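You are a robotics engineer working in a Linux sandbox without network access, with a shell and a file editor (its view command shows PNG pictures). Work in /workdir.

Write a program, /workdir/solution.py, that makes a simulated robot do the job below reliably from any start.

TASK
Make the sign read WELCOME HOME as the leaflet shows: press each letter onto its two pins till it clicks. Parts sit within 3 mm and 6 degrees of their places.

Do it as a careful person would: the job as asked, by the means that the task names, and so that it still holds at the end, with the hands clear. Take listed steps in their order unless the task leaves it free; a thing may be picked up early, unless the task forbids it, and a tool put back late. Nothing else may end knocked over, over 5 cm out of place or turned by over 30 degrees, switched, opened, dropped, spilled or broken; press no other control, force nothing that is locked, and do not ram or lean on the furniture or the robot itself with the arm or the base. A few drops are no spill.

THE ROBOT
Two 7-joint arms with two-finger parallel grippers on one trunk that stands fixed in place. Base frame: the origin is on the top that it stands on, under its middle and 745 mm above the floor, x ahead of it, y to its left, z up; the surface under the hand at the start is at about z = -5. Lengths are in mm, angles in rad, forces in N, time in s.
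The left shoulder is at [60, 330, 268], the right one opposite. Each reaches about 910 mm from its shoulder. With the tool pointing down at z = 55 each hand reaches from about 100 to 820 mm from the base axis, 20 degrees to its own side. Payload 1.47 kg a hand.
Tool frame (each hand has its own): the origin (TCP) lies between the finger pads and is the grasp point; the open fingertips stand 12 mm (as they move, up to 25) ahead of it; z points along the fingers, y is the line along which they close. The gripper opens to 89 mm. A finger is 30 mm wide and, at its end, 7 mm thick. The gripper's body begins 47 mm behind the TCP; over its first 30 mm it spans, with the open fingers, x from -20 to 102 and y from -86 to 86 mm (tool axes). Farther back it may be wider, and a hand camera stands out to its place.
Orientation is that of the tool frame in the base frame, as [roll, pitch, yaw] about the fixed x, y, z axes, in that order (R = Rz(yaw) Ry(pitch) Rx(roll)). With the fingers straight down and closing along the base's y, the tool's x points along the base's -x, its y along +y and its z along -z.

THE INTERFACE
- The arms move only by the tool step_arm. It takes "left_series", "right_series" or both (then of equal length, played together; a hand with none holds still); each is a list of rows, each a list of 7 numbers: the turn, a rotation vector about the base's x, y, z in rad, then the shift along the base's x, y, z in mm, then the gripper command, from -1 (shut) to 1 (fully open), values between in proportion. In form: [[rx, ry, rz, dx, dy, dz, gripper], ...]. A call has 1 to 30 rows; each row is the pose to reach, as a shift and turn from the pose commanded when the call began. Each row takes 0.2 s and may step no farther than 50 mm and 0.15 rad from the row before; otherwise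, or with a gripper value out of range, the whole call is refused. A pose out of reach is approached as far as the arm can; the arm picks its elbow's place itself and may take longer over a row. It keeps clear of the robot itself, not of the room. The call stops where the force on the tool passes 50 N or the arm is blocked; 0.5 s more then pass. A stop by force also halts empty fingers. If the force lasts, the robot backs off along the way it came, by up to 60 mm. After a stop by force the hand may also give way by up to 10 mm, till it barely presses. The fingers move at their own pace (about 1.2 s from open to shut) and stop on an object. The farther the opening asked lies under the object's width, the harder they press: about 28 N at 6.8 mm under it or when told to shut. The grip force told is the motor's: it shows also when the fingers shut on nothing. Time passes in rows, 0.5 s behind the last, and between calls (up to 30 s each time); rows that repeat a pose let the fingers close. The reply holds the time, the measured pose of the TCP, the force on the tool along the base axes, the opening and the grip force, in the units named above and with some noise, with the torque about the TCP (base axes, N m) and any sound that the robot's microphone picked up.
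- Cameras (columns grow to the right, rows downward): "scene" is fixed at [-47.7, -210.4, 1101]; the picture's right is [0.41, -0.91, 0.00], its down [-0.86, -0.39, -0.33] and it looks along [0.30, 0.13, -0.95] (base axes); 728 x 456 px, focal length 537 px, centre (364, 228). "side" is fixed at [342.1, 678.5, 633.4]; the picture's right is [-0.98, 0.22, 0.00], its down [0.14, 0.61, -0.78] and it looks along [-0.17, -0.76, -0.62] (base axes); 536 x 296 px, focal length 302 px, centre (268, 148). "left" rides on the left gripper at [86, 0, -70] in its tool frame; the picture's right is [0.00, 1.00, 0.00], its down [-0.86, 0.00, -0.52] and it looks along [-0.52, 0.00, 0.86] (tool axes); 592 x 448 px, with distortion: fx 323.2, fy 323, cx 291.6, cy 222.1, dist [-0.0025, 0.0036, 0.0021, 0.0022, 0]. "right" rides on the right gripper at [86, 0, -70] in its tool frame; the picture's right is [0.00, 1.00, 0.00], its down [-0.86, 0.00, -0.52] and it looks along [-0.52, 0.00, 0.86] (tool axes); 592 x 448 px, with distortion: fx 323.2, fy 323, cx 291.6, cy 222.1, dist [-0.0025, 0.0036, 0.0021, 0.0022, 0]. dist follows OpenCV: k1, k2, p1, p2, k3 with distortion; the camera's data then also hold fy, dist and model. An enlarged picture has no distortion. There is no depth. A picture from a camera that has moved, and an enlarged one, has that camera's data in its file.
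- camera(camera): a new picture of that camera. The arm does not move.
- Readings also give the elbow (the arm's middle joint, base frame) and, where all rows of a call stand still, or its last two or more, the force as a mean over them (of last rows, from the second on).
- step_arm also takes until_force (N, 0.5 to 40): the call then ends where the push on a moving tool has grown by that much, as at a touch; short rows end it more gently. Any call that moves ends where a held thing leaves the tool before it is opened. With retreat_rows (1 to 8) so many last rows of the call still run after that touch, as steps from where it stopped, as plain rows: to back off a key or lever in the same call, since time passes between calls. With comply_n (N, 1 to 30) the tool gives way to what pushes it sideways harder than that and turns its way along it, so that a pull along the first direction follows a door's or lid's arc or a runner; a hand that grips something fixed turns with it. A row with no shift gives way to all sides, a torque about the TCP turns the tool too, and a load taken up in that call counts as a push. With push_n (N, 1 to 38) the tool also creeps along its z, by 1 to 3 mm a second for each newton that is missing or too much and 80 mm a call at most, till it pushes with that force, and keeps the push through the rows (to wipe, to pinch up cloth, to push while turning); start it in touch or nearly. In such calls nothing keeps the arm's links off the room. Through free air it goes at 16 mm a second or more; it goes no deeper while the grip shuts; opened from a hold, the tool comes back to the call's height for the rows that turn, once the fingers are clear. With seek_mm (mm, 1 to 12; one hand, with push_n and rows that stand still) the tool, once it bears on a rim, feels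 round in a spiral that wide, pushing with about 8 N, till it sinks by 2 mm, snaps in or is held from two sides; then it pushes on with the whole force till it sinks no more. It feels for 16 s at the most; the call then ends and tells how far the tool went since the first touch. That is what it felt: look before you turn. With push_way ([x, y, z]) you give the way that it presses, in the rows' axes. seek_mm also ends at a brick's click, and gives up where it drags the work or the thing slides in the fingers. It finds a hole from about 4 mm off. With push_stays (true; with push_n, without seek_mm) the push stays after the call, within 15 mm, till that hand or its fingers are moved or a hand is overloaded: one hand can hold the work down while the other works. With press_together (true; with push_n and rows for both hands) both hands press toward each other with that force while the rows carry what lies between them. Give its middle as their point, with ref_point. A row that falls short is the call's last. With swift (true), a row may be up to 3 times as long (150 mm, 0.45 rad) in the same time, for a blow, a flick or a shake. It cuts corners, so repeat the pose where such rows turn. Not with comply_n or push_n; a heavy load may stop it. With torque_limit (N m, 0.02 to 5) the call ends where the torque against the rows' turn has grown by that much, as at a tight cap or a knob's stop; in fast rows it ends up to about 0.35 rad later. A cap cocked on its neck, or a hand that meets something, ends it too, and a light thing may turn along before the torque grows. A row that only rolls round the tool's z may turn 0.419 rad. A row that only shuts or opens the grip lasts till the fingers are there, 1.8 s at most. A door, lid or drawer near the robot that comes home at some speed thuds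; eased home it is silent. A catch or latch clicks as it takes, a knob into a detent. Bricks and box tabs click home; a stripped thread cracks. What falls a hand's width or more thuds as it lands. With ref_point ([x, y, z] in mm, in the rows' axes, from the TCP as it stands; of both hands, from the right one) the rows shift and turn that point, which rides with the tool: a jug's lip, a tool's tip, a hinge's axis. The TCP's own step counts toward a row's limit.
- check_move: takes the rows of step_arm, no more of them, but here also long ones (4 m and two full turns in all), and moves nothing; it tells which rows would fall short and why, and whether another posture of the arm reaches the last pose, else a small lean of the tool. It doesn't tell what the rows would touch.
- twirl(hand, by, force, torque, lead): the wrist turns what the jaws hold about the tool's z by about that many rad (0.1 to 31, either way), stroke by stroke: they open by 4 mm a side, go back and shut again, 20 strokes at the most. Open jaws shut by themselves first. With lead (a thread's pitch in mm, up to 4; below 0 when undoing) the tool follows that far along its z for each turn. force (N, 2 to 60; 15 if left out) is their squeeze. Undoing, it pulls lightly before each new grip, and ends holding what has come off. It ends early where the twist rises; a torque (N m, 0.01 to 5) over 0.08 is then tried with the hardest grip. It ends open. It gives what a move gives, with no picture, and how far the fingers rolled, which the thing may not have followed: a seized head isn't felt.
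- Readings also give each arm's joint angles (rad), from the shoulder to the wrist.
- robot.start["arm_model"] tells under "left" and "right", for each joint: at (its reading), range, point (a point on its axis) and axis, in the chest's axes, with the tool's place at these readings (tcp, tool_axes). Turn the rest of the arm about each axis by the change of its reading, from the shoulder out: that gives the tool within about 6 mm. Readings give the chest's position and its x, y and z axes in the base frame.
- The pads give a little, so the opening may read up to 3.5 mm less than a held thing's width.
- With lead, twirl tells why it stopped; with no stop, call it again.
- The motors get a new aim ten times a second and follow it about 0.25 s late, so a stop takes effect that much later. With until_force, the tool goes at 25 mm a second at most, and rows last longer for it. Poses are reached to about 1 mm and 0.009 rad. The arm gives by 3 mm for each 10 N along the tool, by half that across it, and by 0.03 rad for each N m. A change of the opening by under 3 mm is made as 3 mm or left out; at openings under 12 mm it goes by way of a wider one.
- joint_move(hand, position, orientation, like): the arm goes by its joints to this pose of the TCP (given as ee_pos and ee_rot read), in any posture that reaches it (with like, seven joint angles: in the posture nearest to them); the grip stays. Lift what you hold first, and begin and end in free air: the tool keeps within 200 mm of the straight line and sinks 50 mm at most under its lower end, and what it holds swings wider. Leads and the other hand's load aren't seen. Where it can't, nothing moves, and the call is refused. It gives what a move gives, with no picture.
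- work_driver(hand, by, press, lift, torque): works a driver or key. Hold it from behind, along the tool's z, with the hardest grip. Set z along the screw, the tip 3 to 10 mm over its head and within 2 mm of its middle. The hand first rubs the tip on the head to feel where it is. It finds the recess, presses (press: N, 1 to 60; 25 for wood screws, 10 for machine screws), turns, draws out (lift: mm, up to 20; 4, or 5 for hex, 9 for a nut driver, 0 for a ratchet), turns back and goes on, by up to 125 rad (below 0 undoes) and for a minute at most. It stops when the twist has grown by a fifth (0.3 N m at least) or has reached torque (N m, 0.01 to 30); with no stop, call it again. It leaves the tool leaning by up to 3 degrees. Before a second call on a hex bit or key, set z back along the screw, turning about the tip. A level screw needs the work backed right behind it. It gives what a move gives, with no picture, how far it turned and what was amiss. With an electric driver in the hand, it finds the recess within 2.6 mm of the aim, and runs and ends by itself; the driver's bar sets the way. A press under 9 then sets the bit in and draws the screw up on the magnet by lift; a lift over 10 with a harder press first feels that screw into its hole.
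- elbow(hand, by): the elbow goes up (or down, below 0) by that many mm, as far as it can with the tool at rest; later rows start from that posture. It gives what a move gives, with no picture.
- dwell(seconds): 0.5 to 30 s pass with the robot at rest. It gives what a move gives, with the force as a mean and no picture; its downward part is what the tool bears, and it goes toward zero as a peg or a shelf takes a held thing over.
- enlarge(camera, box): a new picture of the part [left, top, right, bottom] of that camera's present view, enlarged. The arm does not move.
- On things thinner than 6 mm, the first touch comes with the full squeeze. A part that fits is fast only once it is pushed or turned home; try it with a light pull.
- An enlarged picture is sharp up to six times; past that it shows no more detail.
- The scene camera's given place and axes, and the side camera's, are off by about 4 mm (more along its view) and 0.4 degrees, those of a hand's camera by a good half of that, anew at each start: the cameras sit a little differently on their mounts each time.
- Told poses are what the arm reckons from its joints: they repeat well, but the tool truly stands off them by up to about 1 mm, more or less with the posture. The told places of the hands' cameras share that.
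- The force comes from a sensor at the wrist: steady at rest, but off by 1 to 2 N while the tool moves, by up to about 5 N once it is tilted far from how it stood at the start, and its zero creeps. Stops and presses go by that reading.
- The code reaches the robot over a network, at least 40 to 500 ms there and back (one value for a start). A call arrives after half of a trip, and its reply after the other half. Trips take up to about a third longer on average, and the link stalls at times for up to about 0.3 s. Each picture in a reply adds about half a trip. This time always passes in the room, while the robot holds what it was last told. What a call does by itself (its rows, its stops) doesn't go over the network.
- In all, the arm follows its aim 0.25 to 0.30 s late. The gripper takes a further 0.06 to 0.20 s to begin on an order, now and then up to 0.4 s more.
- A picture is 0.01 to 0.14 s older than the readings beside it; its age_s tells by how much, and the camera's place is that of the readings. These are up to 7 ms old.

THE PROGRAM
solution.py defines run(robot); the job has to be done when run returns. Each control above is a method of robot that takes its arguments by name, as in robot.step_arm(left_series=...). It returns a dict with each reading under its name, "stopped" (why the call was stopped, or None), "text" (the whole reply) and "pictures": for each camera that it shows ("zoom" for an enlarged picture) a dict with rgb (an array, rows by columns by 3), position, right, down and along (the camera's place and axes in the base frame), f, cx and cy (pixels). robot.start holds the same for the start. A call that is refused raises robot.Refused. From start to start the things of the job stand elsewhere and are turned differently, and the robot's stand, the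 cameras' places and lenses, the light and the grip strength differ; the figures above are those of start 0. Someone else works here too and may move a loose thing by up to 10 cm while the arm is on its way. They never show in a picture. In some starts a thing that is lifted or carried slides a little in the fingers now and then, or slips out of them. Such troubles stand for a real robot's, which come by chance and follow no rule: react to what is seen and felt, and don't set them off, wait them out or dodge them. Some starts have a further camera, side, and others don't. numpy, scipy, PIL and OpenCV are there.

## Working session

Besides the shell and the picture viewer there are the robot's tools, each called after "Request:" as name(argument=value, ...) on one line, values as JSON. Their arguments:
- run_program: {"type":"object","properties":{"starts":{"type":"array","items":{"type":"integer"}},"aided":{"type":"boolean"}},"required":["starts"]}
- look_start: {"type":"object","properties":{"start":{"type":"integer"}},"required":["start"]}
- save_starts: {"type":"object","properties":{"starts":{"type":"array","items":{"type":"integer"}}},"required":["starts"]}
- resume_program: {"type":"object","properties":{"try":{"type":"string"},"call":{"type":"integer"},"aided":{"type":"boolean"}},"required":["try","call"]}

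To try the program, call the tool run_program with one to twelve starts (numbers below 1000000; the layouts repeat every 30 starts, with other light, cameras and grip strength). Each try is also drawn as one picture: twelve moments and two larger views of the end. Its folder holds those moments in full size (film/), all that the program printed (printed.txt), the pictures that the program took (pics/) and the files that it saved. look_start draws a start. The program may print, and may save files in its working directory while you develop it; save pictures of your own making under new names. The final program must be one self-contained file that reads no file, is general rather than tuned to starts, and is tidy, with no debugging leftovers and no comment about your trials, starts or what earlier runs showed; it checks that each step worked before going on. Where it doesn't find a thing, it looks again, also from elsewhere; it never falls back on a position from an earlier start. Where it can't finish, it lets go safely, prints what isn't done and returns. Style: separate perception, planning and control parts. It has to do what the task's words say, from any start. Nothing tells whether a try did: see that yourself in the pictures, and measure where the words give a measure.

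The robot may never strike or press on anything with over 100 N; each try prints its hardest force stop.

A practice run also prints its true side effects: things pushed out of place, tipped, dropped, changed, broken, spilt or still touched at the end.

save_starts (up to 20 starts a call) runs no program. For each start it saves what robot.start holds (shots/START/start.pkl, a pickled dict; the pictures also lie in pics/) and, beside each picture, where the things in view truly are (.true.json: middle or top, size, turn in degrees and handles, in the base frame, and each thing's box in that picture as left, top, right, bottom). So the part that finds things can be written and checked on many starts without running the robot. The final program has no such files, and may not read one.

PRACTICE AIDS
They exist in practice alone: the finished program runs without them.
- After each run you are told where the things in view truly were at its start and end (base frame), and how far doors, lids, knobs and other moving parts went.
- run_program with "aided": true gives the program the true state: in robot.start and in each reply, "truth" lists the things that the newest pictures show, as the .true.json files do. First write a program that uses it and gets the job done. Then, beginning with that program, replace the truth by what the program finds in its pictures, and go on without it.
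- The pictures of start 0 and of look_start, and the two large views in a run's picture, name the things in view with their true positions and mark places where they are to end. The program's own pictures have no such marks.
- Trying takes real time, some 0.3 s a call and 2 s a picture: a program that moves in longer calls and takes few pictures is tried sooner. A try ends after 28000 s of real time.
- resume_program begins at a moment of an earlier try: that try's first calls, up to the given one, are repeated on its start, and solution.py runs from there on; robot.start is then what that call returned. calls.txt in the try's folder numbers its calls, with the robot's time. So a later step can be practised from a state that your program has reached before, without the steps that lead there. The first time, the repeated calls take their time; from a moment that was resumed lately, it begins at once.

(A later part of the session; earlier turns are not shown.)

```bash
cd /workdir && cat src/23_letters.py src/24_world.py src/40_control.py
```

```text
CELL, WINDOW = 2.0, 41


def edge_templates():
    """For each letter at each turn, the inward normals of its outline on a coarse grid."""
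    kinds, templates = [], []
    for shape in SHAPES.values():
        points, normals = shape.rims(1.0, holes=False)
        for yaw in np.radians(np.arange(0, 360 / len(shape.fits), 6)):
            cells = np.round(points @ rot_z(yaw).T / CELL).astype(int) + WINDOW // 2
            template = np.zeros((WINDOW, WINDOW, 2), np.float32)
            np.add.at(template, (cells[:, 0], cells[:, 1]), -(normals @ rot_z(yaw).T)[:, :2] / len(points))
            kinds.append((shape, yaw))
            templates.append(template.transpose(2, 0, 1).ravel())
    return kinds, np.array(templates)


TEMPLATE_KINDS, TEMPLATES = edge_templates()


def letter_candidates(view, plane, half, least=0.45):
    """Spots in a level rectangle that look like letters, each with its likeliest shapes and poses."""
    xs, ys = (np.arange(-h - CELL * (WINDOW // 2), h + CELL * (WINDOW // 2), CELL) for h in half)
    points = apply(plane, at_height(grid(xs, ys))).reshape(len(xs), len(ys), 3)
    pixels = view.project(points).astype(np.float32)
    blur = np.clip(0.6 * view.scale(view.on_plane(view.size / 2, plane[2, 3])), 0.4, 4.0)
    white = np.log(cv2.GaussianBlur(view.rgb, (0, 0), blur).min(2) + 10)
    white = cv2.remap(white, pixels, None, cv2.INTER_LINEAR, borderMode=cv2.BORDER_REPLICATE)
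    shown = cv2.remap(1 - view.hidden, pixels, None, cv2.INTER_NEAREST)
    strokes = (cv2.morphologyEx(white, cv2.MORPH_TOPHAT, np.ones((17, 17), np.uint8)) > 0.3) * shown
    crowded = cv2.blur(strokes.astype(np.float32), (25, 25)) > 0.22
    slopes = np.array(np.gradient(cv2.GaussianBlur(white, (0, 0), 0.6)))
    slopes *= shown / np.sqrt((slopes ** 2).sum(0) + 0.05 ** 2)
    windows = np.lib.stride_tricks.sliding_window_view(slopes, (2, WINDOW, WINDOW))[0]
    cells = np.argwhere(crowded[WINDOW // 2:-(WINDOW // 2), WINDOW // 2:-(WINDOW // 2)])
    scores = np.zeros((len(cells), len(TEMPLATES)), np.float32)
    for first in range(0, len(cells), 1000):
        part = cells[first:first + 1000]
        scores[first:first + 1000] = windows[part[:, 0], part[:, 1]].reshape(len(part), -1) @ TEMPLATES.T
    spots, peaks, candidates = points[tuple((cells + WINDOW // 2).T)], scores.max(1), []
    while peaks.max(initial=0) > least and len(candidates) < 40:
        near = np.linalg.norm(spots - spots[peaks.argmax()], axis=1) < 14
        peaks[near] = 0
        guesses = []
        for k in np.argsort(-scores[near].max(0))[:40]:
            shape, yaw = TEMPLATE_KINDS[k][0], TEMPLATE_KINDS[k][1] + yaw_of(plane)
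            if all(shape is not other or np.cos(len(shape.fits) * (yaw - yaw_of(pose))) < 0.85
                   for other, pose in guesses):
                guesses.append((shape, shift(*spots[near][scores[near, k].argmax()], yaw)))
        candidates.append(guesses[:3])
    return candidates


@dataclass(eq=False)
class Letter:
    shape: Shape
    pose: np.ndarray
    support: float = 1.0
    detail: float = 0.0


def find_letters(view, plane, half, spread):
    """The letters whose upper faces lie about in a level rectangle."""
    found = []
    for guesses in letter_candidates(view, plane, half):
        if any(apart(guesses[0][1], other.pose) < 30 and other.support > 0.9 for other in found):
            continue
        fits = [Letter(shape, *fit_letter(view, shape, pose, spread), view.scale(pose[:3, 3]))
                for shape, pose in guesses]
        found.append(max(fits, key=lambda letter: letter.support))
    return distinct(letter for letter in found if letter.support > 0.78)


def distinct(letters):
    """Of letters seen in one place, the one that the picture bears out best."""
    kept = []
    for letter in sorted(letters, key=lambda letter: -letter.support):
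        if all(apart(letter.pose, other.pose) > 30 for other in kept):
            kept.append(letter)
    return kept


def find_held_letter(view, shape, tool, expected):
    """The pose of the letter in the fingers, which may have slid or swung from where it is expected."""
    slides = sorted(grid((0, -5, 5), (0, 4, -4, 8), (0, -0.2, 0.2)), key=lambda s: np.abs(s) @ (1, 0.8, 20))
    best = (expected, 0.0)
    for x, z, swing in slides:
        guess = moved(expected, np.r_[tool[:3, :3] @ (x, 0, z), swing * tool[:3, 1]])
        for spread in ((4, 4, 4, 0.08, 0.08, 0.05), (3, 3, 3, 0.05, 0.05, 0.05)):
            guess, support = fit_letter(view, shape, guess, spread, aloft=True)
        best = max(best, (guess, support), key=lambda fit: fit[1])
        if best[1] > 0.85:
            break
    return best


class World:
    """What is known of the things on the table."""

    def __init__(self, table, leaflet, board):
        self.table, self.leaflet, self.board = table, leaflet, board
        self.loose = []
        self.filled = []
        self.cells = apply(table, at_height(grid(*[np.arange(30 - h, h - 20, 30) for h in TABLE_HALF])))
        self.cells += (0, 0, LETTER_THICKNESS)
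        feet = np.array([(0, 0, 0)] + [SHOULDER * MIRROR[hand] * (1, 1, 0) for hand in HANDS])
        self.cells = self.cells[(distance_to(self.leaflet_body(), self.cells) > 20)
                                & (np.linalg.norm(self.cells[:, None] - feet, axis=2).min(1) > 80)]
        self.unseen = np.ones(len(self.cells), bool)

    def set_board(self, board):
        """Takes a new pose of the board, which also tells how high the table is."""
        self.board = board
        self.table[2, 3] = self.leaflet[2, 3] = board[2, 3] - BOARD_THICKNESS

    def seat(self, slot):
        return self.board @ slot.pose

    def free_pins(self):
        return np.array([slot.pins for slot in SLOTS if slot not in self.filled]).reshape(-1, 3)

    def leaflet_body(self):
        half_x, half_y = LEAFLET_HALF
        return solid(self.leaflet, [(1, 0, 0, half_x), (-1, 0, 0, half_x), (0, 1, 0, half_y),
                                    (0, 0, 1, LEAFLET_CORNERS[:, 2].max() + 2),
                                    (*SHEET[:3, 2], SHEET[:3, 2] @ SHEET[:3, 3])])

    def walls(self):
        return [solid(self.table, [(-x, -y, 0, -np.abs((x, y)) @ TABLE_HALF - gap)])
                for (x, y), gap in WALL_GAPS.items()]

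    def low_things(self, without=None):
        """The solids that stand on the table: plates, the board with its border, and letters."""
        half_x, half_y = BOARD_HALF
        rim = BORDER_WIDTH / 2
        things = [box(shift(*(SHOULDER * MIRROR[hand])[:2], -PLATE_HALF[2]), PLATE_HALF) for hand in HANDS]
        things.append(box(self.board @ shift(z=-BOARD_THICKNESS), (half_x, half_y, BOARD_THICKNESS)))
        for side in (-1, 1):
            things.append(box(self.board @ shift(x=side * (half_x - rim)), (rim, half_y, BORDER_HEIGHT)))
            things.append(box(self.board @ shift(y=side * (half_y - rim)), (half_x, rim, BORDER_HEIGHT)))
        things += [slot.shape.body(self.seat(slot)) for slot in self.filled if slot is not without]
        return things + [letter.shape.body(letter.pose) for letter in self.loose if letter is not without]

    def take_in(self, view):
        """Brings the loose letters, and what is still unseen, up to date with a picture."""
        seen = find_letters(view, self.table @ shift(z=LETTER_THICKNESS), TABLE_HALF, (6, 6, 2, 0.01, 0.01, 0.1))
        seen = [letter for letter in seen if all(apart(letter.pose, self.seat(slot)) > 12 for slot in self.filled)]
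        for k, letter in enumerate(seen):
            for known in self.loose:
                if (known.shape is letter.shape and known.detail > 1.3 * letter.detail
                        and apart(known.pose, letter.pose) < 6 / letter.detail
                        and angle_between(known.shape.nearest_fit(letter.pose, known.pose), known.pose) < 0.1):
                    seen[k] = known
        self.loose = seen + [known for known in self.loose
                             if all(apart(known.pose, letter.pose) > 30 for letter in seen)
                             and not in_plain_view(view, known.pose[None, :3, 3], 38)[0]]
        self.unseen &= ~in_plain_view(view, self.cells, 30)


def in_plain_view(view, spots, radius):
    rays = view.eye - spots
    steep = rays[:, 2] > 0.6 * np.linalg.norm(rays, axis=1)
    return steep & view.shows(spots[:, None] + at_height(np.r_[circle(radius), circle(radius / 2)])).all(1)


class Eyes:
    """Takes pictures, and keeps the world up to date with them."""

    AIMING_BOX = [46, 0, 546, 380]

    def __init__(self, robot, arms):
        self.robot, self.arms = robot, arms
        pictures = robot.start["pictures"]
        self.corrections = {hand: mount_correction(pictures[hand], arms.tool(hand), arms.opening(hand))[0]
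                            for hand in HANDS}
        views = {camera: self.view_of(camera, picture) for camera, picture in pictures.items()}
        self.hand_views = [self.view_of(hand, pictures[hand]) for hand in HANDS]
        leaflet, leaflet_score = find_leaflet(views.values(), TABLE_LEVEL)
        for view in views.values():
            view.hide(apply(leaflet, LEAFLET_CORNERS * 1.04))
        table, _ = find_table(views.values(), leaflet)
        board, board_score = find_board(views.values(), table)
        if min(leaflet_score, board_score) < 0.15:
            raise Trouble("the cameras show no board or no leaflet")
        self.world = World(table, leaflet, board)
        for camera in ("scene",) + HANDS:
            self.world.take_in(views[camera])

    def view_of(self, camera, picture):
        return View(picture, robot_spheres(self.arms.reading), self.corrections.get(camera))

    def picture(self, camera):
        return self.robot.camera(camera=camera)["pictures"][camera]

    def look(self, camera):
        view = self.view_of(camera, self.picture(camera))
        view.hide(apply(self.world.leaflet, LEAFLET_CORNERS * 1.01))
        self.world.take_in(view)
        return view

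    def close_up(self, hand):
        """The fingers, what they hold and what lies before them."""
        self.arms.rest()
        picture = self.robot.enlarge(camera=hand, box=self.AIMING_BOX)["pictures"]["zoom"]
        return View(picture, correction=self.corrections[hand])

    def locate_board(self, hand):
        """Finds the board's exact pose, and which way round it lies, from its pins."""
        picture, world = self.picture(hand), self.world
        view, pins = self.view_of(hand, picture), world.free_pins()
        self.hand_views.append(self.view_of(hand, picture))
        feet = find_pins(view, world.board[2, 3])
        turns = np.radians(np.arange(-6, 6.1, 1.5))
        board, count = match_pins(view, feet, world.board, pins, np.r_[turns, turns + np.pi], 30)
        print('locate', len(feet), count)  #DBG
        if count < max(2, 0.55 * len(pins)):
            return False
        world.set_board(fit_pins(view, feet, board, pins, np.ones(len(pins)), (5.0, 0.1))[0])
        view.hide(apply(world.leaflet, LEAFLET_CORNERS * 1.04))
        world.take_in(view)
        return True

    def locate_leaflet(self):
        leaflet, score = find_leaflet(self.hand_views, self.world.table[2, 3], self.world.leaflet)
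        if score > 0.12:
            self.world.leaflet = leaflet

    def locate_seat(self, view, slot):
        """Where a slot's letter has to go, as this very picture shows its two pins."""
        world = self.world
        pins, feet = world.free_pins(), find_pins(view, world.board[2, 3])
        own = np.linalg.norm(pins[:, None] - slot.pins, axis=2).min(1) < 0.1
        board, count = match_pins(view, feet, world.board, pins, [0.0], 10)
        if count < max(2, len(feet) - 1):
            return None
        board, misses = fit_pins(view, feet, board, pins, np.where(own, 1.0, 0.4), (0.7, 0.02))
        print('  seat', len(feet), count, 'miss', misses[own], 'moved', (board @ slot.pose - world.seat(slot))[:3, 3], round(np.degrees(yaw_of(board) - yaw_of(world.board)), 2))  #DBG
        if np.sort(misses)[1] > 0.8:
            return None
        world.set_board(board)
        return world.seat(slot)


# ======================================================================================
# Control
# ======================================================================================

class Arms:
    """Moves the arms, and keeps their latest readings and the sounds heard."""

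    SHUT = 0.0

    def __init__(self, robot):
        self.robot, self.reading = robot, robot.start
        self.asked = {hand: self.opening(hand) for hand in HANDS}
        self.sounds = ""

    def tool(self, hand):
        return make_pose(Rotation.from_euler("xyz", self.reading[hand + "_ee_rot"]).as_matrix(),
                         self.reading[hand + "_ee_pos"])

    def joints(self, hand):
        return np.array(self.reading[hand + "_joint angles"])

    def opening(self, hand):
        return float(self.reading[hand + "_grip_width"])

    def call(self, control, **arguments):
        try:
            self.reading = control(**arguments)
        except self.robot.Refused as refusal:
            raise Trouble(f"the robot refused a move: {refusal}") from None
        self.sounds += str(self.reading.get("heard", ""))
        if self.reading.get('heard'): print('  heard', self.reading['heard'])  #DBG
        if self.reading['stopped'] and 'as much as' not in self.reading['stopped']: print('  STOP', self.reading['time_s'], self.reading['stopped'])  #DBG
        return self.reading["stopped"]

    def clicked(self):
        return "snap" in self.sounds or "click" in self.sounds

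    def rest(self):
        self.call(self.robot.dwell, seconds=0.5)

    def step(self, hand, change, count, **options):
        """Turns and shifts the tool by `change` in so many even rows; tells why it stopped early."""
        command = min(1.0, 2 * self.asked[hand] / FULL_OPENING - 1)
        rows = [[float(v) * (k + 1) / count for v in change] + [command] for k in range(count)]
        return self.call(self.robot.step_arm, **{hand + "_series": rows}, **options)

    def set_fingers(self, hand, opening):
        if abs(opening - self.asked[hand]) > 1.0:
            self.asked[hand] = opening
            self.step(hand, np.zeros(6), 1)

    def way_to(self, hand, pose):
        now = self.tool(hand)
        return np.r_[turn_between(now, pose), pose[:3, 3] - now[:3, 3]]

    def head_for(self, hand, pose, stride, **options):
        way = self.way_to(hand, pose)
        count = np.ceil(max(np.linalg.norm(way[:3]) / 0.1, np.linalg.norm(way[3:]) / stride, 1))
        return self.step(hand, way, int(min(count, 30)), **options)

    def glide(self, hand, pose, within=3.0):
        """Takes the tool straight to a pose nearby, through free air."""
        for _ in range(4):
            way = self.way_to(hand, pose)
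            if np.linalg.norm(way * (15, 15, 15, 1, 1, 0.3)) < within:
                return
            stopped = self.head_for(hand, pose, 15.0)
            if stopped and "left the tool" not in stopped:
                raise Trouble(stopped)
        if np.linalg.norm(self.way_to(hand, pose)[3:]) > 3.0:
            raise Trouble("the arm falls short of a pose")

    def feel_toward(self, hand, pose, force, stride=2.5, **options):
        """Moves slowly toward a pose till the push grows by `force`; tells how far short of it the tool is."""
        self.head_for(hand, pose, stride, until_force=force, **options)
        return float(np.linalg.norm(self.way_to(hand, pose)[3:]))

    def go_by_joints(self, hand, joints):
        pose = tool_poses(hand, joints[None])[0]
        t0, q0 = self.reading['time_s'], self.joints(hand)  #DBG
        stopped = self.call(self.robot.joint_move, hand=hand, position=pose[:3, 3].tolist(), like=joints.tolist(),
                            orientation=Rotation.from_matrix(pose[:3, :3]).as_euler("xyz").tolist())
        print('   jm', hand, pose[:3, 3].round(), joints, 'off', np.abs(self.joints(hand) - joints).max().round(2), 'dq', np.abs(q0 - joints).max().round(2), 't', self.reading['time_s'])  #DBG
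        if stopped:
            raise Trouble(stopped)
```

```bash
cd /workdir && cat src/30_plan.py
```

```text
# ======================================================================================
# Planning
# ======================================================================================

def postures(hand, pose, spare=0.07):
    """Postures that reach a pose, sampled along the last joint's range."""
    pose = mirror_pose(hand, pose) @ inverse(TOOL_AT_ZERO)
    upper, fore = JOINT_POINTS[3], JOINT_POINTS[4] - JOINT_POINTS[3]
    q7 = np.arange(-3.0, 3.0, 0.025)
    wrist = pose[:3, :3] @ rot_z(-q7)
    reach = apply(pose, JOINT_POINTS[6]) - SHOULDER + wrist @ (JOINT_POINTS[5] - JOINT_POINTS[6])
    length = np.linalg.norm(reach, axis=1)
    ahead, hinge, found = reach / length[:, None], wrist[:, :, 1], []
    with np.errstate(invalid="ignore", divide="ignore"):
        q4 = np.arccos((length ** 2 - upper @ upper - fore @ fore) / (2 * np.sqrt(upper @ upper * (fore @ fore))))
        q4 += np.arctan2(upper[0], upper[2]) - np.arctan2(fore[0], fore[2])
        bent = upper + rot_y(q4) @ fore
        slant = np.arctan2(bent[:, 0], bent[:, 2])
        along = (hinge * ahead).sum(1)
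        across = hinge - along[:, None] * ahead
        size = np.linalg.norm(across, axis=1, keepdims=True)
        cosine = -(along / np.tan(q4 - slant))[:, None] / size
        for swing, side in itertools.product((1, -1), repeat=2):
            out = (cosine * across + swing * np.sqrt(1 - cosine ** 2) * np.cross(ahead, across)) / size
            arm = np.stack([out, np.cross(ahead, out), ahead], -1) @ rot_y(-slant)
            rest = (arm @ rot_y(q4)).transpose(0, 2, 1) @ wrist
            found.append(np.c_[np.arctan2(side * arm[:, 1, 2], side * arm[:, 0, 2]), side * np.arccos(arm[:, 2, 2]),
                               np.arctan2(side * arm[:, 2, 1], -side * arm[:, 2, 0]), q4,
                               np.arctan2(-rest[:, 0, 1], rest[:, 1, 1]),
                               np.arctan2(-rest[:, 2, 0], rest[:, 2, 2]), q7])
    found = np.concatenate(found)
    return found[room_to_turn(found).min(1) > spare]


def room_to_turn(joints):
    return np.minimum(joints - JOINT_RANGE[:, 0], JOINT_RANGE[:, 1] - joints)


def strain(joints):
    """How awkward postures are: a swung elbow, a twisted wrist, joints near their ends."""
    swing = link_frames(joints)[3][0][:, 2, 1]
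    near_ends = np.maximum(0.35 - room_to_turn(joints), 0).sum(1)
    return 3 * np.abs(swing) + 0.7 * np.abs(joints[:, 2]) + np.abs(joints[:, 4]) + 8 * near_ends


def gaps(centres, radii, others, other_radii):
    """Gaps between the spheres of each posture and other spheres."""
    squares = ((centres ** 2).sum(-1)[..., None] + (others ** 2).sum(-1)[..., None, :]
               - 2 * centres @ np.swapaxes(others, -1, -2))
    return np.sqrt(np.maximum(squares, 0)) - radii[:, None] - other_radii


class Room:
    """The free space of one arm while the other one stands still."""

    SELF_MARGIN, MAST_MARGIN, ARM_MARGIN, WALL_MARGIN = 6.0, 4.0, 20.0, 25.0
    LINK_MARGIN, FINGER_MARGIN, LEAFLET_MARGIN = 8.0, 1.0, 5.0

    def __init__(self, hand, world, other_joints, without=None):
        self.hand, self.level = hand, world.table[2, 3]
        self.robot = np.r_[MAST_SPHERES + (0, 0, 0, self.MAST_MARGIN),
                           standing_spheres(OTHER[hand], other_joints) + (0, 0, 0, self.ARM_MARGIN)]
        self.leaflet = world.leaflet_body()
        self.walls = np.concatenate(world.walls())
        self.low_things = world.low_things(without)
        self.pin_tops = apply(world.board, world.free_pins() + (0, 0, PIN_HEIGHT - 2.5))

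    def clearance(self, joints, riding):
        """For each posture, the room to spare round the arm, and that round the fingertips and their load."""
        centres, radii = arm_spheres(self.hand, joints, riding)
        spare = [gaps(centres[:, LINK_STARTS[far]:], radii[LINK_STARTS[far]:], centres[:, near], radii[near]).min((1, 2))
                 - self.SELF_MARGIN
                 for near, far in ((np.s_[:LINK_STARTS[3]], 5), (np.s_[LINK_STARTS[3]:LINK_STARTS[6]], 7))]
        centres, radii = centres[:, LINK_STARTS[2]:], radii[LINK_STARTS[2]:]
        spare.append(gaps(centres, radii, self.robot[:, :3], self.robot[:, 3]).min((1, 2)))
        spare.append((distance_to(self.leaflet, centres) - radii).min(1) - self.LEAFLET_MARGIN)
        spare.append(((centres @ self.walls[:, :3].T - self.walls[:, 3]).min(2) - radii).min(1) - self.WALL_MARGIN)
        ground = centres[..., 2] - self.level
        low = ground - radii < 80
        points = centres[low]
        to_pins = np.maximum(points[:, None] - self.pin_tops, (-np.inf, -np.inf, 0))
        ground[low] = np.min([ground[low], np.linalg.norm(to_pins, axis=2).min(1, initial=99.0) - 2.5]
                             + [distance_to(thing, points) for thing in self.low_things], 0)
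        ground, slim = ground - radii, radii < 10
        spare.append(ground[:, ~slim].min(1) - self.LINK_MARGIN)
        return np.min(spare, 0), ground[:, slim].min(1) - self.FINGER_MARGIN

    def stance(self, poses, opening, near=None):
        """The best way to take the tool along a short run of poses, or None.

        With `near`, the arm has to begin in about that posture.
        """
        chain = [postures(self.hand, poses[0])]
        if near is not None:
            chain[0] = chain[0][np.abs(chain[0] - near).max(1).argsort()[:1]]
            chain[0] = chain[0][np.abs(chain[0] - near).max(1) < 0.5]
        else:
            chain[0] = chain[0][strain(chain[0]).argsort()]
            chain[0] = chain[0][np.sort(np.unique((chain[0] / 0.3).round(), axis=0, return_index=True)[1])]
        for pose in poses[1:]:
            options = postures(self.hand, pose) if len(chain[0]) else []
            if not len(options):
                return None
            jumps = np.linalg.norm(chain[-1][:, None] - options, axis=2)
            chain = [part[jumps.min(1) < 0.6] for part in chain + [options[jumps.argmin(1)]]]
        costs = np.max([strain(part) for part in chain], 0)
        order, best, riding = costs.argsort(), None, hand_spheres(opening)
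        for batch in np.split(order, range(1, len(order), 12)):
            if not len(batch) or best and best.cost < costs[batch[0]] + 0.1:
                break
            joints = np.concatenate([part[batch] for part in chain])
            arm, tips = (spare.reshape(len(chain), -1).min(0) for spare in self.clearance(joints, riding))
            totals = np.where(np.minimum(arm, tips) > 0, costs[batch] + 6 * np.maximum(1 - arm / 20, 0) ** 2, np.inf)
            if totals.min() < (best.cost if best else np.inf):
                best = Stance(self.hand, poses, chain[0][batch[totals.argmin()]], float(totals.min()))
        return best

    def sees(self, joints, points):
        """Which points the hand's camera has in clear view from a posture."""
        camera = tool_poses(self.hand, joints[None])[0] @ CAMERA_MOUNT
        local, rays = apply(inverse(camera), points), points - camera[:3, 3]
        spheres = np.r_[self.robot, standing_spheres(self.hand, joints)] - (*camera[:3, 3], 0)
        spheres = spheres[np.linalg.norm(spheres[:, :3], axis=1) > 65]
        shares = np.clip(rays @ spheres[:, :3].T / (rays ** 2).sum(1, keepdims=True), 0, 1)
        passing = np.linalg.norm(shares[..., None] * rays[:, None] - spheres[:, :3], axis=2) - spheres[:, 3]
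        trail = camera[:3, 3] + np.linspace(0, 1, 20)[:, None, None] * rays
        return ((np.abs(local[:, :2]) + 30 < local[:, 2:] * CAMERA_FIELD).all(1) & (passing > 25 * shares).all(1)
                & (distance_to(self.leaflet, trail).min(0) > 10) & (-rays[:, 2] > 0.6 * np.linalg.norm(rays, axis=1)))


@dataclass
class Stance:
    """A run of tool poses, and the posture in which the arm begins it."""
    hand: str
    poses: list
    joints: np.ndarray
    cost: float


class Router:
    """Finds postures between which an arm can move its joints evenly without touching anything."""

    SPARE = 10.0

    def __init__(self, room, riding, start, goal):
        self.room, self.riding, self.ends = room, riding, np.array([start, goal])
        self.end_spare = np.minimum(*room.clearance(self.ends, riding)) - 1.0
        self.random = np.random.default_rng(0)

    def route(self):
        direct = (self.level_route(lift) for lift in (0, 50, 130, 260))
        route = next((route for route in direct if all(map(self.free, route, route[1:]))), None)
        route = self.shorten(route or self.search())
        return [stop for a, b in zip(route, route[1:]) for stop in self.legs(a, b)]

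    def free(self, a, b):
        count = 2 + int(np.abs(b - a) @ (60, 60, 40, 40, 20, 20, 8))
        steps = np.linspace(a, b, count)
        for joints in (steps[4::8], steps):
            away = np.linalg.norm(joints[:, None] - self.ends, axis=2)
            needed = np.minimum(self.SPARE, (self.end_spare + 25 * away).min(1))
            if len(joints) and (np.minimum(*self.room.clearance(joints, self.riding)) < needed).any():
                return False
        return True

    def level_route(self, lift):
        """A route on which the tool keeps its height, or keeps `lift` above it."""
        shares = np.linspace(0, 1, 6)[slice(None) if lift else slice(1, -1)]
        between = self.ends[0] + shares[:, None] * (self.ends[1] - self.ends[0])
        heights = np.interp(shares, (0, 1), tool_poses(self.room.hand, self.ends)[:, 2, 3]) + lift
        route = [self.ends[0]]
        for joints, pose, height in zip(between, tool_poses(self.room.hand, between), heights):
            pose[2, 3] = height
            options = postures(self.room.hand, pose)
            jumps = np.linalg.norm(options - joints, axis=1)
            route.append(options[jumps.argmin()] if jumps.min(initial=9.0) < 0.5 + lift / 200 else joints)
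        return route + [self.ends[1]]

    def search(self):
        """Grows a random tree from either end until the two meet."""
        trees = [[[end]] for end in self.ends]
        for count in range(1500):
            grown, other = trees[count % 2], trees[1 - count % 2]
            aim = self.ends[0] + self.random.random(7) * (self.ends[1] - self.ends[0])
            aim = grown[self.random.integers(len(grown))][-1] if count % 4 < 2 else aim
            aim = np.clip(aim + self.random.normal(0, 0.4, 7), *(JOINT_RANGE + (0.1, -0.1)).T)
            branch = min(grown, key=lambda path: np.linalg.norm(path[-1] - aim))
            stride = self.random.uniform(0.15, 1.0) / np.linalg.norm(aim - branch[-1])
            tip = branch[-1] + min(1.0, stride) * (aim - branch[-1])
            if self.free(branch[-1], tip):
                grown.append(branch + [tip])
                partner = min(other, key=lambda path: np.linalg.norm(path[-1] - tip))
                if self.free(tip, partner[-1]):
                    return (grown[-1] + partner[::-1])[::1 - 2 * (count % 2)]
        raise Trouble("no free way for the arm")

    def shorten(self, route):
        kept, at = [route[0]], 0
        while at < len(route) - 1:
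            at = next(k for k in range(len(route) - 1, at, -1) if k == at + 1 or self.free(route[at], route[k]))
            kept.append(route[at])
        return kept

    def legs(self, a, b):
        """Stops up to b, close enough for the tool to keep near the straight line between them."""
        places = tool_poses(self.room.hand, np.linspace(a, b, 13))[:, :3, 3]
        bulge = np.linalg.norm(places - np.linspace(places[0], places[-1], 13), axis=1).max()
        if bulge < 120 and places[:, 2].min() > places[[0, -1], 2].min() - 30:
            return [b]
        return self.legs(a, (a + b) / 2) + self.legs((a + b) / 2, b)


@dataclass(frozen=True, eq=False)
class Hold:
    """A way to hold a letter: `tool` is the tool's pose in the letter's frame."""
    shape: Shape
    hand: str
    grip: Grip
    tool: np.ndarray
    cost: float
    play: float

    @property
    def wide(self):
        """The opening with which the fingers come down round the letter."""
        return self.grip.width + self.play + 12 * self.grip.in_notch

    @property
    def loose(self):
        """The opening with which they let go of it."""
        return self.grip.width + 7


def ways_to_hold(shape):
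    leans = ((0.0, 0.0), (0.2, 1.5), (-0.2, 1.5), (0.4, 3.5), (-0.4, 3.5))
    bites = ((13.0, 14.0, 0.0), (13.0, 7.0, 1.2), (8.0, 7.0, 3.0))
    holds = []
    for hand, grip, flip, (lean, lean_cost), (depth, play, bite_cost) in itertools.product(
            HANDS, shape.grips, (0, np.pi), leans, bites):
        if not lean or depth > 10 and not grip.in_notch:
            tips = shift(grip.x, grip.y, 15 * abs(np.sin(lean)) - depth, flip + grip.across * np.pi / 2)
            tool = tips @ shift(x=-12 * lean) @ turn((0, lean, 0)) @ shift(z=finger_reach(grip.width)) @ FINGERS_DOWN
            holds.append(Hold(shape, hand, grip, tool, grip.cost + lean_cost + bite_cost, play))
    return sorted(holds, key=lambda hold: hold.cost)


HOLDS = {shape: ways_to_hold(shape) for shape in SHAPES.values()}


class Planner:
    """Chooses letters, holds, stances and places to look from. The idle arm is taken to be parked."""

    CARRY_HEIGHT, ENTRY_HEIGHT = 52.0, 22.0
    REGRIP_COST = 4.0

    def __init__(self, world, joints):
        self.world = world
        self.penalties = {}
        self.parking = {hand: self.parking_posture(Room(hand, world, joints[OTHER[hand]])) for hand in HANDS}

    def room(self, hand, without=None):
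        return Room(hand, self.world, self.parking[OTHER[hand]], without)

    @staticmethod
    def parking_posture(room):
        stances = []
        for outward in (1.2, 0.9, 0.6, 0.3, 0.0, -0.3, -0.6):
            pose = shift(*SHOULDER[:2], 0, -outward) @ shift(250, 0, 300) @ FINGERS_DOWN
            stance = room.stance([mirror_pose(room.hand, pose)], FULL_OPENING)
            if stance:
                stances.append((stance.cost - outward / 2, stance.joints))
        if not stances:
            raise Trouble("no room to park an arm")
        return min(stances, key=lambda option: option[0])[1]

    def shun(self, hold):
        self.penalties[hold] = self.penalties.get(hold, 0.0) + 2.5

    def table_stance(self, room, hold, pose, opening, near=None):
        """For taking a letter that lies in a pose, or for laying it down there."""
        tool = pose @ hold.tool
        return room.stance([tool @ shift(z=-share * self.CARRY_HEIGHT) for share in (1, 0.5, 0)], opening, near)

    def hover_pose(self, tool, slot):
        """From here the camera sees the slot's pins just ahead of the letter in the fingers."""
        raised = shift(z=self.CARRY_HEIGHT - BOARD_THICKNESS) @ tool
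        eye, ray = (raised @ CAMERA_MOUNT)[:3, 3], raised[:3, :3] @ (-0.29, 0, 1)
        pins = apply(self.world.board, slot.pins.mean(0))
        return shift(*(pins - eye - ray * (pins[2] - eye[2]) / ray[2])) @ raised

    def board_stance(self, room, hold, slot):
        """For putting a held letter on its pins."""
        if tilt_of(hold.tool) > 0.3:
            return None
        tools = [self.world.seat(slot) @ shift(yaw=yaw) @ hold.tool for yaw in slot.shape.fits]
        stances = [room.stance([self.hover_pose(tool, slot), shift(z=self.ENTRY_HEIGHT) @ tool, tool], hold.loose)
                   for tool in tools]
        return min(filter(None, stances), key=lambda stance: stance.cost, default=None)

    def mounting_costs(self, slot):
        """What it takes to put the slot's letter on in each hold, leaving out those not worth it."""
        rooms, costs = {hand: self.room(hand) for hand in HANDS}, {}
        for hold in HOLDS[slot.shape]:
            if 0.5 * hold.cost < min(costs.values(), default=np.inf) + 0.4 * self.REGRIP_COST:
                stance = self.board_stance(rooms[hold.hand], hold, slot)
                if stance:
                    costs[hold] = stance.cost + 0.5 * hold.cost + self.penalties.get(hold, 0.0)
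        if not costs:
            raise Trouble("its pins are out of reach")
        return costs

    def pick(self, slot):
        """The cheapest (cost, letter, hold, stance) that gets a letter on its way to a slot, or None."""
        mounting = self.mounting_costs(slot)
        least = min(mounting.values())
        onward = {hold: hold.cost + self.penalties.get(hold, 0.0) + min(mounting.get(hold, np.inf) - least, self.REGRIP_COST)
                  for hold in HOLDS[slot.shape]}
        best = None
        for letter in self.world.loose:
            if letter.shape is slot.shape:
                rooms = {hand: self.room(hand, letter) for hand in HANDS}
                distance = apart(letter.pose, self.world.seat(slot)) / 500
                for hold in sorted(onward, key=onward.get):
                    if best and best[0] < distance + onward[hold]:
                        break
                    stance = self.table_stance(rooms[hold.hand], hold, letter.pose, hold.wide)
                    if stance and (not best or distance + onward[hold] + stance.cost < best[0]):
                        best = (distance + onward[hold] + stance.cost, letter, hold, stance)
        return best

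    def free_spots(self, hands, near):
        """Bare spots of the table, those first that the given hands reach with ease."""
        world = self.world
        spots = at_height(world.cells[~world.unseen, :2], world.table[2, 3] + LETTER_THICKNESS)
        space = np.min([distance_to(thing, spots) for thing in world.low_things() + [world.leaflet_body()]], 0)
        space = np.minimum(space, (TABLE_HALF - np.abs(apply(inverse(world.table), spots)[:, :2])).min(1))
        costs = np.linalg.norm(spots - near, axis=1) / 400 + np.maximum(70 - space, 0) / 20
        for hand in hands:
            reach = np.linalg.norm((spots - SHOULDER * MIRROR[hand])[:, :2], axis=1)
            costs += np.maximum(np.abs(reach - 420) - 150, 0) / 25
        chosen = []
        for k in costs.argsort():
            if space[k] > 44 and all(np.linalg.norm(spots[k] - spot) > 50 for spot in chosen):
                chosen.append(spots[k])
        return chosen[:16]

    def lay_down(self, hold, near, slot=None):
        """(pose, stance) for laying a held letter on the table, so that it can go on to a slot from there."""
        mounting = self.mounting_costs(slot) if slot else {}
        takers = sorted((taker for taker in mounting if taker.play > 10), key=mounting.get)[:4]
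        rooms, best = {hand: self.room(hand) for hand in HANDS}, (np.inf, None, None)
        for rank, spot in enumerate(self.free_spots({hold.hand} | {taker.hand for taker in takers[:1]}, near)):
            if best[0] < 0.6 + 0.3 * rank:
                break
            for yaw in np.arange(8) * np.pi / 4:
                pose = shift(*spot, yaw)
                stance = self.table_stance(rooms[hold.hand], hold, pose, hold.loose)
                if stance and stance.cost < best[0]:
                    nexts = [(taker, self.table_stance(rooms[taker.hand], taker, pose, taker.wide)) for taker in takers]
                    costs = [found.cost + 3 * (mounting[taker] - mounting[takers[0]]) for taker, found in nexts if found]
                    best = min(best, (stance.cost + min(costs, default=np.inf if slot else 0.0), pose, stance),
                               key=lambda option: option[0])
        if best[1] is None:
            raise Trouble("no bare spot to lay it on")
        return best[1:]

    def viewpoints(self, target, points, weights, distance, hands=HANDS):
        """Stances from which a hand's camera looks at a target, those first that show most of the points."""
        options = []
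        for room in map(self.room, hands):
            for yaw, slant in grid(np.arange(8) * np.pi / 4, (0.15, 0.5)):
                tool = (shift(*target, yaw + yaw_of(self.world.board)) @ shift(np.sin(slant) * distance, 0, np.cos(slant) * distance)
                        @ FINGERS_DOWN @ shift(*-CAMERA_MOUNT[:3, 3]))
                stance = room.stance([tool], FULL_OPENING)
                share = weights @ room.sees(stance.joints, points) / weights.sum() if stance else 0.0
                if share > 0:
                    options.append((0.06 * stance.cost + 0.1 * slant - share, stance))
        return [stance for _, stance in sorted(options, key=lambda option: option[0])]
```

```bash
cd /workdir && cat src/50_task.py; cat dev/lib.py; ls dev runs
```

```text
# ======================================================================================
# Task
# ======================================================================================

class Job:
    TOUCH_FORCE, GRIP_PRESS, TIP_PRESSES = 5.0, 26.0, (28.0, 36.0)

    def __init__(self, robot):
        self.arms = Arms(robot)
        self.eyes = Eyes(robot, self.arms)
        self.world = self.eyes.world
        self.planner = Planner(self.world, {hand: self.arms.joints(hand) for hand in HANDS})
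        self.load = None

    # Getting about

    def move(self, hand, goal):
        """Takes an arm to a posture, planning anew where it ends a leg off its route."""
        arms = self.arms
        riding = hand_spheres(arms.opening(hand))
        if self.load and self.load.hand == hand:
            riding = np.r_[riding, self.load.shape.spheres(inverse(self.load.tool))]
        for _ in range(4):
            if np.abs(arms.joints(hand) - goal).max() < 0.02:
                return
            room = Room(hand, self.world, arms.joints(OTHER[hand]))
            for stop in Router(room, riding, arms.joints(hand), goal).route():
                arms.go_by_joints(hand, stop)
                self.check_load()
                if np.abs(arms.joints(hand) - stop).max() > 0.25:
                    break
            else:
                return
        raise Trouble("the arm does not take the posture asked")

    def park(self, hand):
        if np.abs(self.arms.joints(hand) - self.planner.parking[hand]).max() > 0.1:
            self.move(hand, self.planner.parking[hand])

    def go_to(self, stance):
        self.park(OTHER[stance.hand])
        self.move(stance.hand, stance.joints)

    def check_load(self):
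        if self.load and self.arms.opening(self.load.hand) < self.load.grip.width - 8:
            raise Trouble("it slipped out of the fingers")

    # Looking

    def survey_board(self, hands=HANDS):
        pins = apply(self.world.board, self.world.free_pins())
        for stance in self.planner.viewpoints(pins.mean(0), pins, np.ones(len(pins)), 270, hands)[:4]:
            self.go_to(stance)
            if self.eyes.locate_board(stance.hand):
                return
        raise Trouble("the board's pins are not to be seen")

    def search(self, shape, near):
        """Looks over what is unseen of the table, nearest parts first, till such a letter shows."""
        world = self.world
        for fresh in (False, True):
            if fresh:
                world.unseen[:] = True
                for hand in HANDS:
                    self.park(hand)
                self.eyes.look("scene")
            for _ in range(14):
                if any(letter.shape is shape for letter in world.loose):
                    return
                cells = world.cells[world.unseen]
                if not len(cells):
                    break
                weights = np.exp(-np.linalg.norm(cells - near, axis=1) / 200)
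                spacing = np.linalg.norm(cells[:, None] - cells, axis=2)
                target = cells[(np.exp(-(spacing / 100) ** 2) @ weights).argmax()]
                print('search', shape.name, len(cells), target)  #DBG
                for stance in self.planner.viewpoints(target, cells, weights, 300)[:1]:
                    self.go_to(stance)
                    self.arms.set_fingers(stance.hand, FULL_OPENING)
                    self.eyes.look(stance.hand)
                world.unseen &= np.linalg.norm(world.cells - target, axis=1) > 45
        raise Trouble("no such letter is to be seen")

    def look_closer(self, letter):
        spot = letter.pose[:3, 3]
        for stance in self.planner.viewpoints(spot, spot[None], np.ones(1), 220)[:1]:
            self.go_to(stance)
            self.arms.set_fingers(stance.hand, FULL_OPENING)
            self.eyes.look(stance.hand)
        letter.detail = max(letter.detail, 1.0)

    def measure_load(self):
        """Sees how the letter lies in the fingers now; returns the picture."""
        load = self.load
        view = self.eyes.close_up(load.hand)
        self.check_load()
        tool = self.arms.tool(load.hand)
        pose, support = find_held_letter(view, load.shape, tool, tool @ inverse(load.tool))
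        print('  held', round(support, 2), (load.tool @ inverse(tool) @ pose)[:3, 3], np.degrees(turn_between(np.eye(4), load.tool @ inverse(tool) @ pose)), 'w', self.arms.opening(load.hand))  #DBG
        if support < 0.55:
            raise Trouble("it does not show in the fingers")
        self.load = replace(load, tool=inverse(pose) @ tool)
        return view

    # Handling letters

    def pick(self, slot):
        world, planner, arms = self.world, self.planner, self.arms
        for _ in range(8):
            self.search(slot.shape, world.board[:3, 3])
            plan = planner.pick(slot)
            vague = [letter for letter in world.loose if letter.shape is slot.shape and letter.detail < 1.0]
            if not plan and vague:
                self.look_closer(vague[0])
                continue
            if not plan:
                raise Trouble("the fingers cannot get round it")
            cost, letter, hold, stance = plan
            print(' pick', letter.pose[:3, 3], round(np.degrees(yaw_of(letter.pose))), hold.hand, hold.grip, 'lean', round(tilt_of(hold.tool), 1), 'play', hold.play, 'cost', round(cost, 1), round(stance.cost, 1))  #DBG
            if arms.asked[hold.hand] > hold.wide:
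                arms.set_fingers(hold.hand, hold.wide)
            try:
                self.go_to(stance)
                arms.set_fingers(hold.hand, hold.wide)
                self.eyes.look(hold.hand)
                for seen in world.loose:
                    pose = seen.shape.nearest_fit(seen.pose, letter.pose)
                    if seen.shape is slot.shape and apart(pose, letter.pose) < 20 and angle_between(pose, letter.pose) < 0.2:
                        print('  seen', seen is letter, pose[:3, 3], round(seen.support, 2), round(tilt_of(pose), 3))  #DBG
                        stance = planner.table_stance(planner.room(hold.hand, seen), hold, pose, hold.wide, arms.joints(hold.hand))
                        if stance:
                            return self.grasp(seen, hold, stance)
            except Trouble:
                planner.shun(hold)
                raise
        raise Trouble("it does not stay where it was seen")

    def grasp(self, letter, hold, stance):
        arms, hand = self.arms, hold.hand
        above, halfway, down = stance.poses
        arms.glide(hand, halfway, 1.2)
        short = arms.feel_toward(hand, down, self.TOUCH_FORCE, 4.0)
        if short < 4.0:
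            arms.set_fingers(hand, arms.SHUT)
            print('  grip', arms.opening(hand), hold.grip.width, arms.reading[hand + '_finger_force'], 'F', arms.reading[hand + '_wrist_force'], 'off', arms.way_to(hand, down)[3:])  #DBG
            if abs(arms.opening(hand) - hold.grip.width) < 3.5:
                self.load = hold
                self.world.loose.remove(letter)
            else:
                arms.set_fingers(hand, hold.wide)
        arms.glide(hand, above)
        self.check_load()
        if not self.load:
            raise Trouble("the fingers did not get hold of it")

    def lay_down(self, slot=None):
        arms, hand = self.arms, self.load.hand
        pose, stance = self.planner.lay_down(self.load, arms.tool(hand)[:3, 3], slot)
        print(' lay', pose[:3, 3], round(stance.cost, 1))  #DBG
        self.go_to(stance)
        self.measure_load()
        tool = pose @ self.load.tool
        arms.glide(hand, shift(z=22) @ tool)
        if arms.feel_toward(hand, shift(z=-4) @ tool, 3.0) > 9:
            arms.glide(hand, stance.poses[0])
            self.world.unseen |= np.linalg.norm(self.world.cells - pose[:3, 3], axis=1) < 70
            raise Trouble("something lies where it was to go")
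        arms.set_fingers(hand, self.load.loose)
        self.world.loose.append(Letter(self.load.shape, pose, detail=1.0))
        self.load = None
        arms.glide(hand, arms.tool(hand) @ shift(z=-self.planner.CARRY_HEIGHT))

    def mount(self, slot, stance):
        """Lines the held letter up with its pins, slides it onto them and presses it home."""
        arms, hand = self.arms, stance.hand
        print(' mount', round(stance.cost, 1))  #DBG
        self.go_to(stance)
        seat = self.eyes.locate_seat(self.measure_load(), slot)
        if seat is None:
            raise Trouble("its pins are not where they were")
        tool = slot.shape.nearest_fit(seat, arms.tool(hand) @ inverse(self.load.tool)) @ self.load.tool
        entry = shift(z=self.planner.ENTRY_HEIGHT) @ tool
        arms.glide(hand, entry)
        arms.glide(hand, shift(z=PIN_HEIGHT + 3.5) @ tool, 0.4)
        print('  above', arms.way_to(hand, tool) * (57, 57, 57, 1, 1, 1))  #DBG
        arms.sounds = ""
        short = arms.feel_toward(hand, shift(z=-3) @ tool, self.TOUCH_FORCE, 2.0)
        print('  down', arms.way_to(hand, tool)[3:], arms.reading[hand + '_wrist_force'])  #DBG
        if short > 7.5:
            arms.glide(hand, entry)
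            raise Trouble("it bears on top of its pins")
        arms.feel_toward(hand, shift(z=-16) @ arms.tool(hand), self.GRIP_PRESS, 1.5, **PRESS_OPT)
        print('  pressed', arms.way_to(hand, tool)[3:], arms.reading[hand + '_wrist_force'], bool(arms.reading['stopped']))  #DBG
        arms.set_fingers(hand, self.load.loose)
        self.load = None
        self.world.filled.append(slot)
        arms.glide(hand, shift(z=36) @ arms.tool(hand))
        if not arms.clicked():
            self.press(slot)

    def press(self, slot):
        print('  NO CLICK')  #DBG

    def fill(self, slot):
        for _ in range(10):
            try:
                if not self.load:
                    self.pick(slot)
                stance = self.planner.board_stance(self.planner.room(self.load.hand), self.load, slot)
                if stance and stance.cost < min(self.planner.mounting_costs(slot).values()) + self.planner.REGRIP_COST:
                    return self.mount(slot, stance)
                self.lay_down(slot)
            except Trouble as trouble:
                print(f"{slot.shape.name}: {trouble}")
                if self.load and self.arms.opening(self.load.hand) < self.load.grip.width - 8:
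                    hand, self.load = self.load.hand, None
                    self.arms.set_fingers(hand, FULL_OPENING)
                    self.eyes.look(hand)
        raise Trouble("too many tries")


def run(robot):
    job = Job(robot)
    job.survey_board()
    job.eyes.locate_leaflet()
    print('board', job.world.board[:3, 3], np.degrees(yaw_of(job.world.board)), 'leaflet', job.world.leaflet[:3, 3], [l.shape.name for l in job.world.loose])  #DBG
    for slot in SLOTS:
        print('SLOT', slot.shape.name, job.arms.reading['time_s'])  #DBG
        job.fill(slot)
import pickle,glob,json,time,sys,os
exec(compile(''.join(open(f).read() for f in sorted(glob.glob('/workdir/src/*.py'))),'/workdir/dev/all.py','exec'))
open('/workdir/dev/all.py','w').write(''.join(open(f).read() for f in sorted(glob.glob('/workdir/src/*.py'))))
np.set_printoptions(precision=2,suppress=True,linewidth=200)
def start(s): return pickle.load(open(f'/workdir/shots/{s}/start.pkl','rb'))
def truth(s):
    th={}
    for f in glob.glob(f'/workdir/shots/{s}/pics/*.true.json'):
        for t in json.load(open(f))['things']: th[(t['name'],tuple(t['centre']))]=t
    o={'letters':[]}
    for t in th.values():
        x,y,_=t['centre'];z=t['foot_top_z'][0];a=np.radians(t['yaw'])
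        if 'letter' in t['name']: o['letters'].append((t['name'][7].upper(),shift(x,y,z+16,a)))
        elif 'board' in t['name']: o['board']=shift(x,y,z+16,a)
        else: o['leaflet']=shift(x,y,z,a)
    return o
def mont(ims,nc,path='/workdir/dev/m.png',sc=1):
    H=max(i.shape[0] for i in ims);W=max(i.shape[1] for i in ims);nr=(len(ims)+nc-1)//nc
    o=np.zeros((nr*H,nc*W,3),np.uint8)
    for k,i in enumerate(ims): o[k//nc*H:k//nc*H+i.shape[0],k%nc*W:k%nc*W+i.shape[1]]=i if i.ndim==3 else i[...,None]
    cv2.imwrite(path,cv2.resize(o,None,fx=sc,fy=sc,interpolation=cv2.INTER_AREA))
def bgr(v): return np.ascontiguousarray(v.rgb[...,::-1].astype(np.uint8))
def poly(im,v,P,c=(0,0,255)): cv2.polylines(im,[np.round(v.project(P)*16).astype(np.int32)],True,c,1,cv2.LINE_AA,4)
def toolp(d,h): return make_pose(Rotation.from_euler('xyz',d[h+'_ee_rot']).as_matrix(),d[h+'_ee_pos'])
def err(a,b,m=360): return np.r_[a[:2,3]-b[:2,3],(np.degrees(yaw_of(a)-yaw_of(b))+m/2)%m-m/2]
def views(d):
    S=robot_spheres(d)
    return {c:View(p,S,mount_correction(p,toolp(d,c),88.9)[0] if c in HANDS else None) for c,p in d['pictures'].items()}
def draw(im,v,sh,F,c=(0,0,255)):
    poly(im,v,apply(F,at_height(sh.outline)),c)
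    for h in sh.holes: poly(im,v,apply(F,at_height(circle(2.5)+h)),c)
dev:
a.txt
all.py
b.txt
ba.py
ba2.py
carve.py
e1.py
e2.py
extra.py
fing.py
kin0.py
lib.py
m.png
m2.png
m3.png
mont.py
ov0.png
ov18.png
ov27.png
ov9.png
overview.py
rect_letters.py
room.py
shapes.py
t1.py
t2.py
t3.py
t4.py
t5.py
t6.py
t7.py
t8.py
tables.pkl
views.pkl
xlib.py

runs:
003_start0
004_start22
005_start22
006_start22
007_start22
008_start22
008_start5
```

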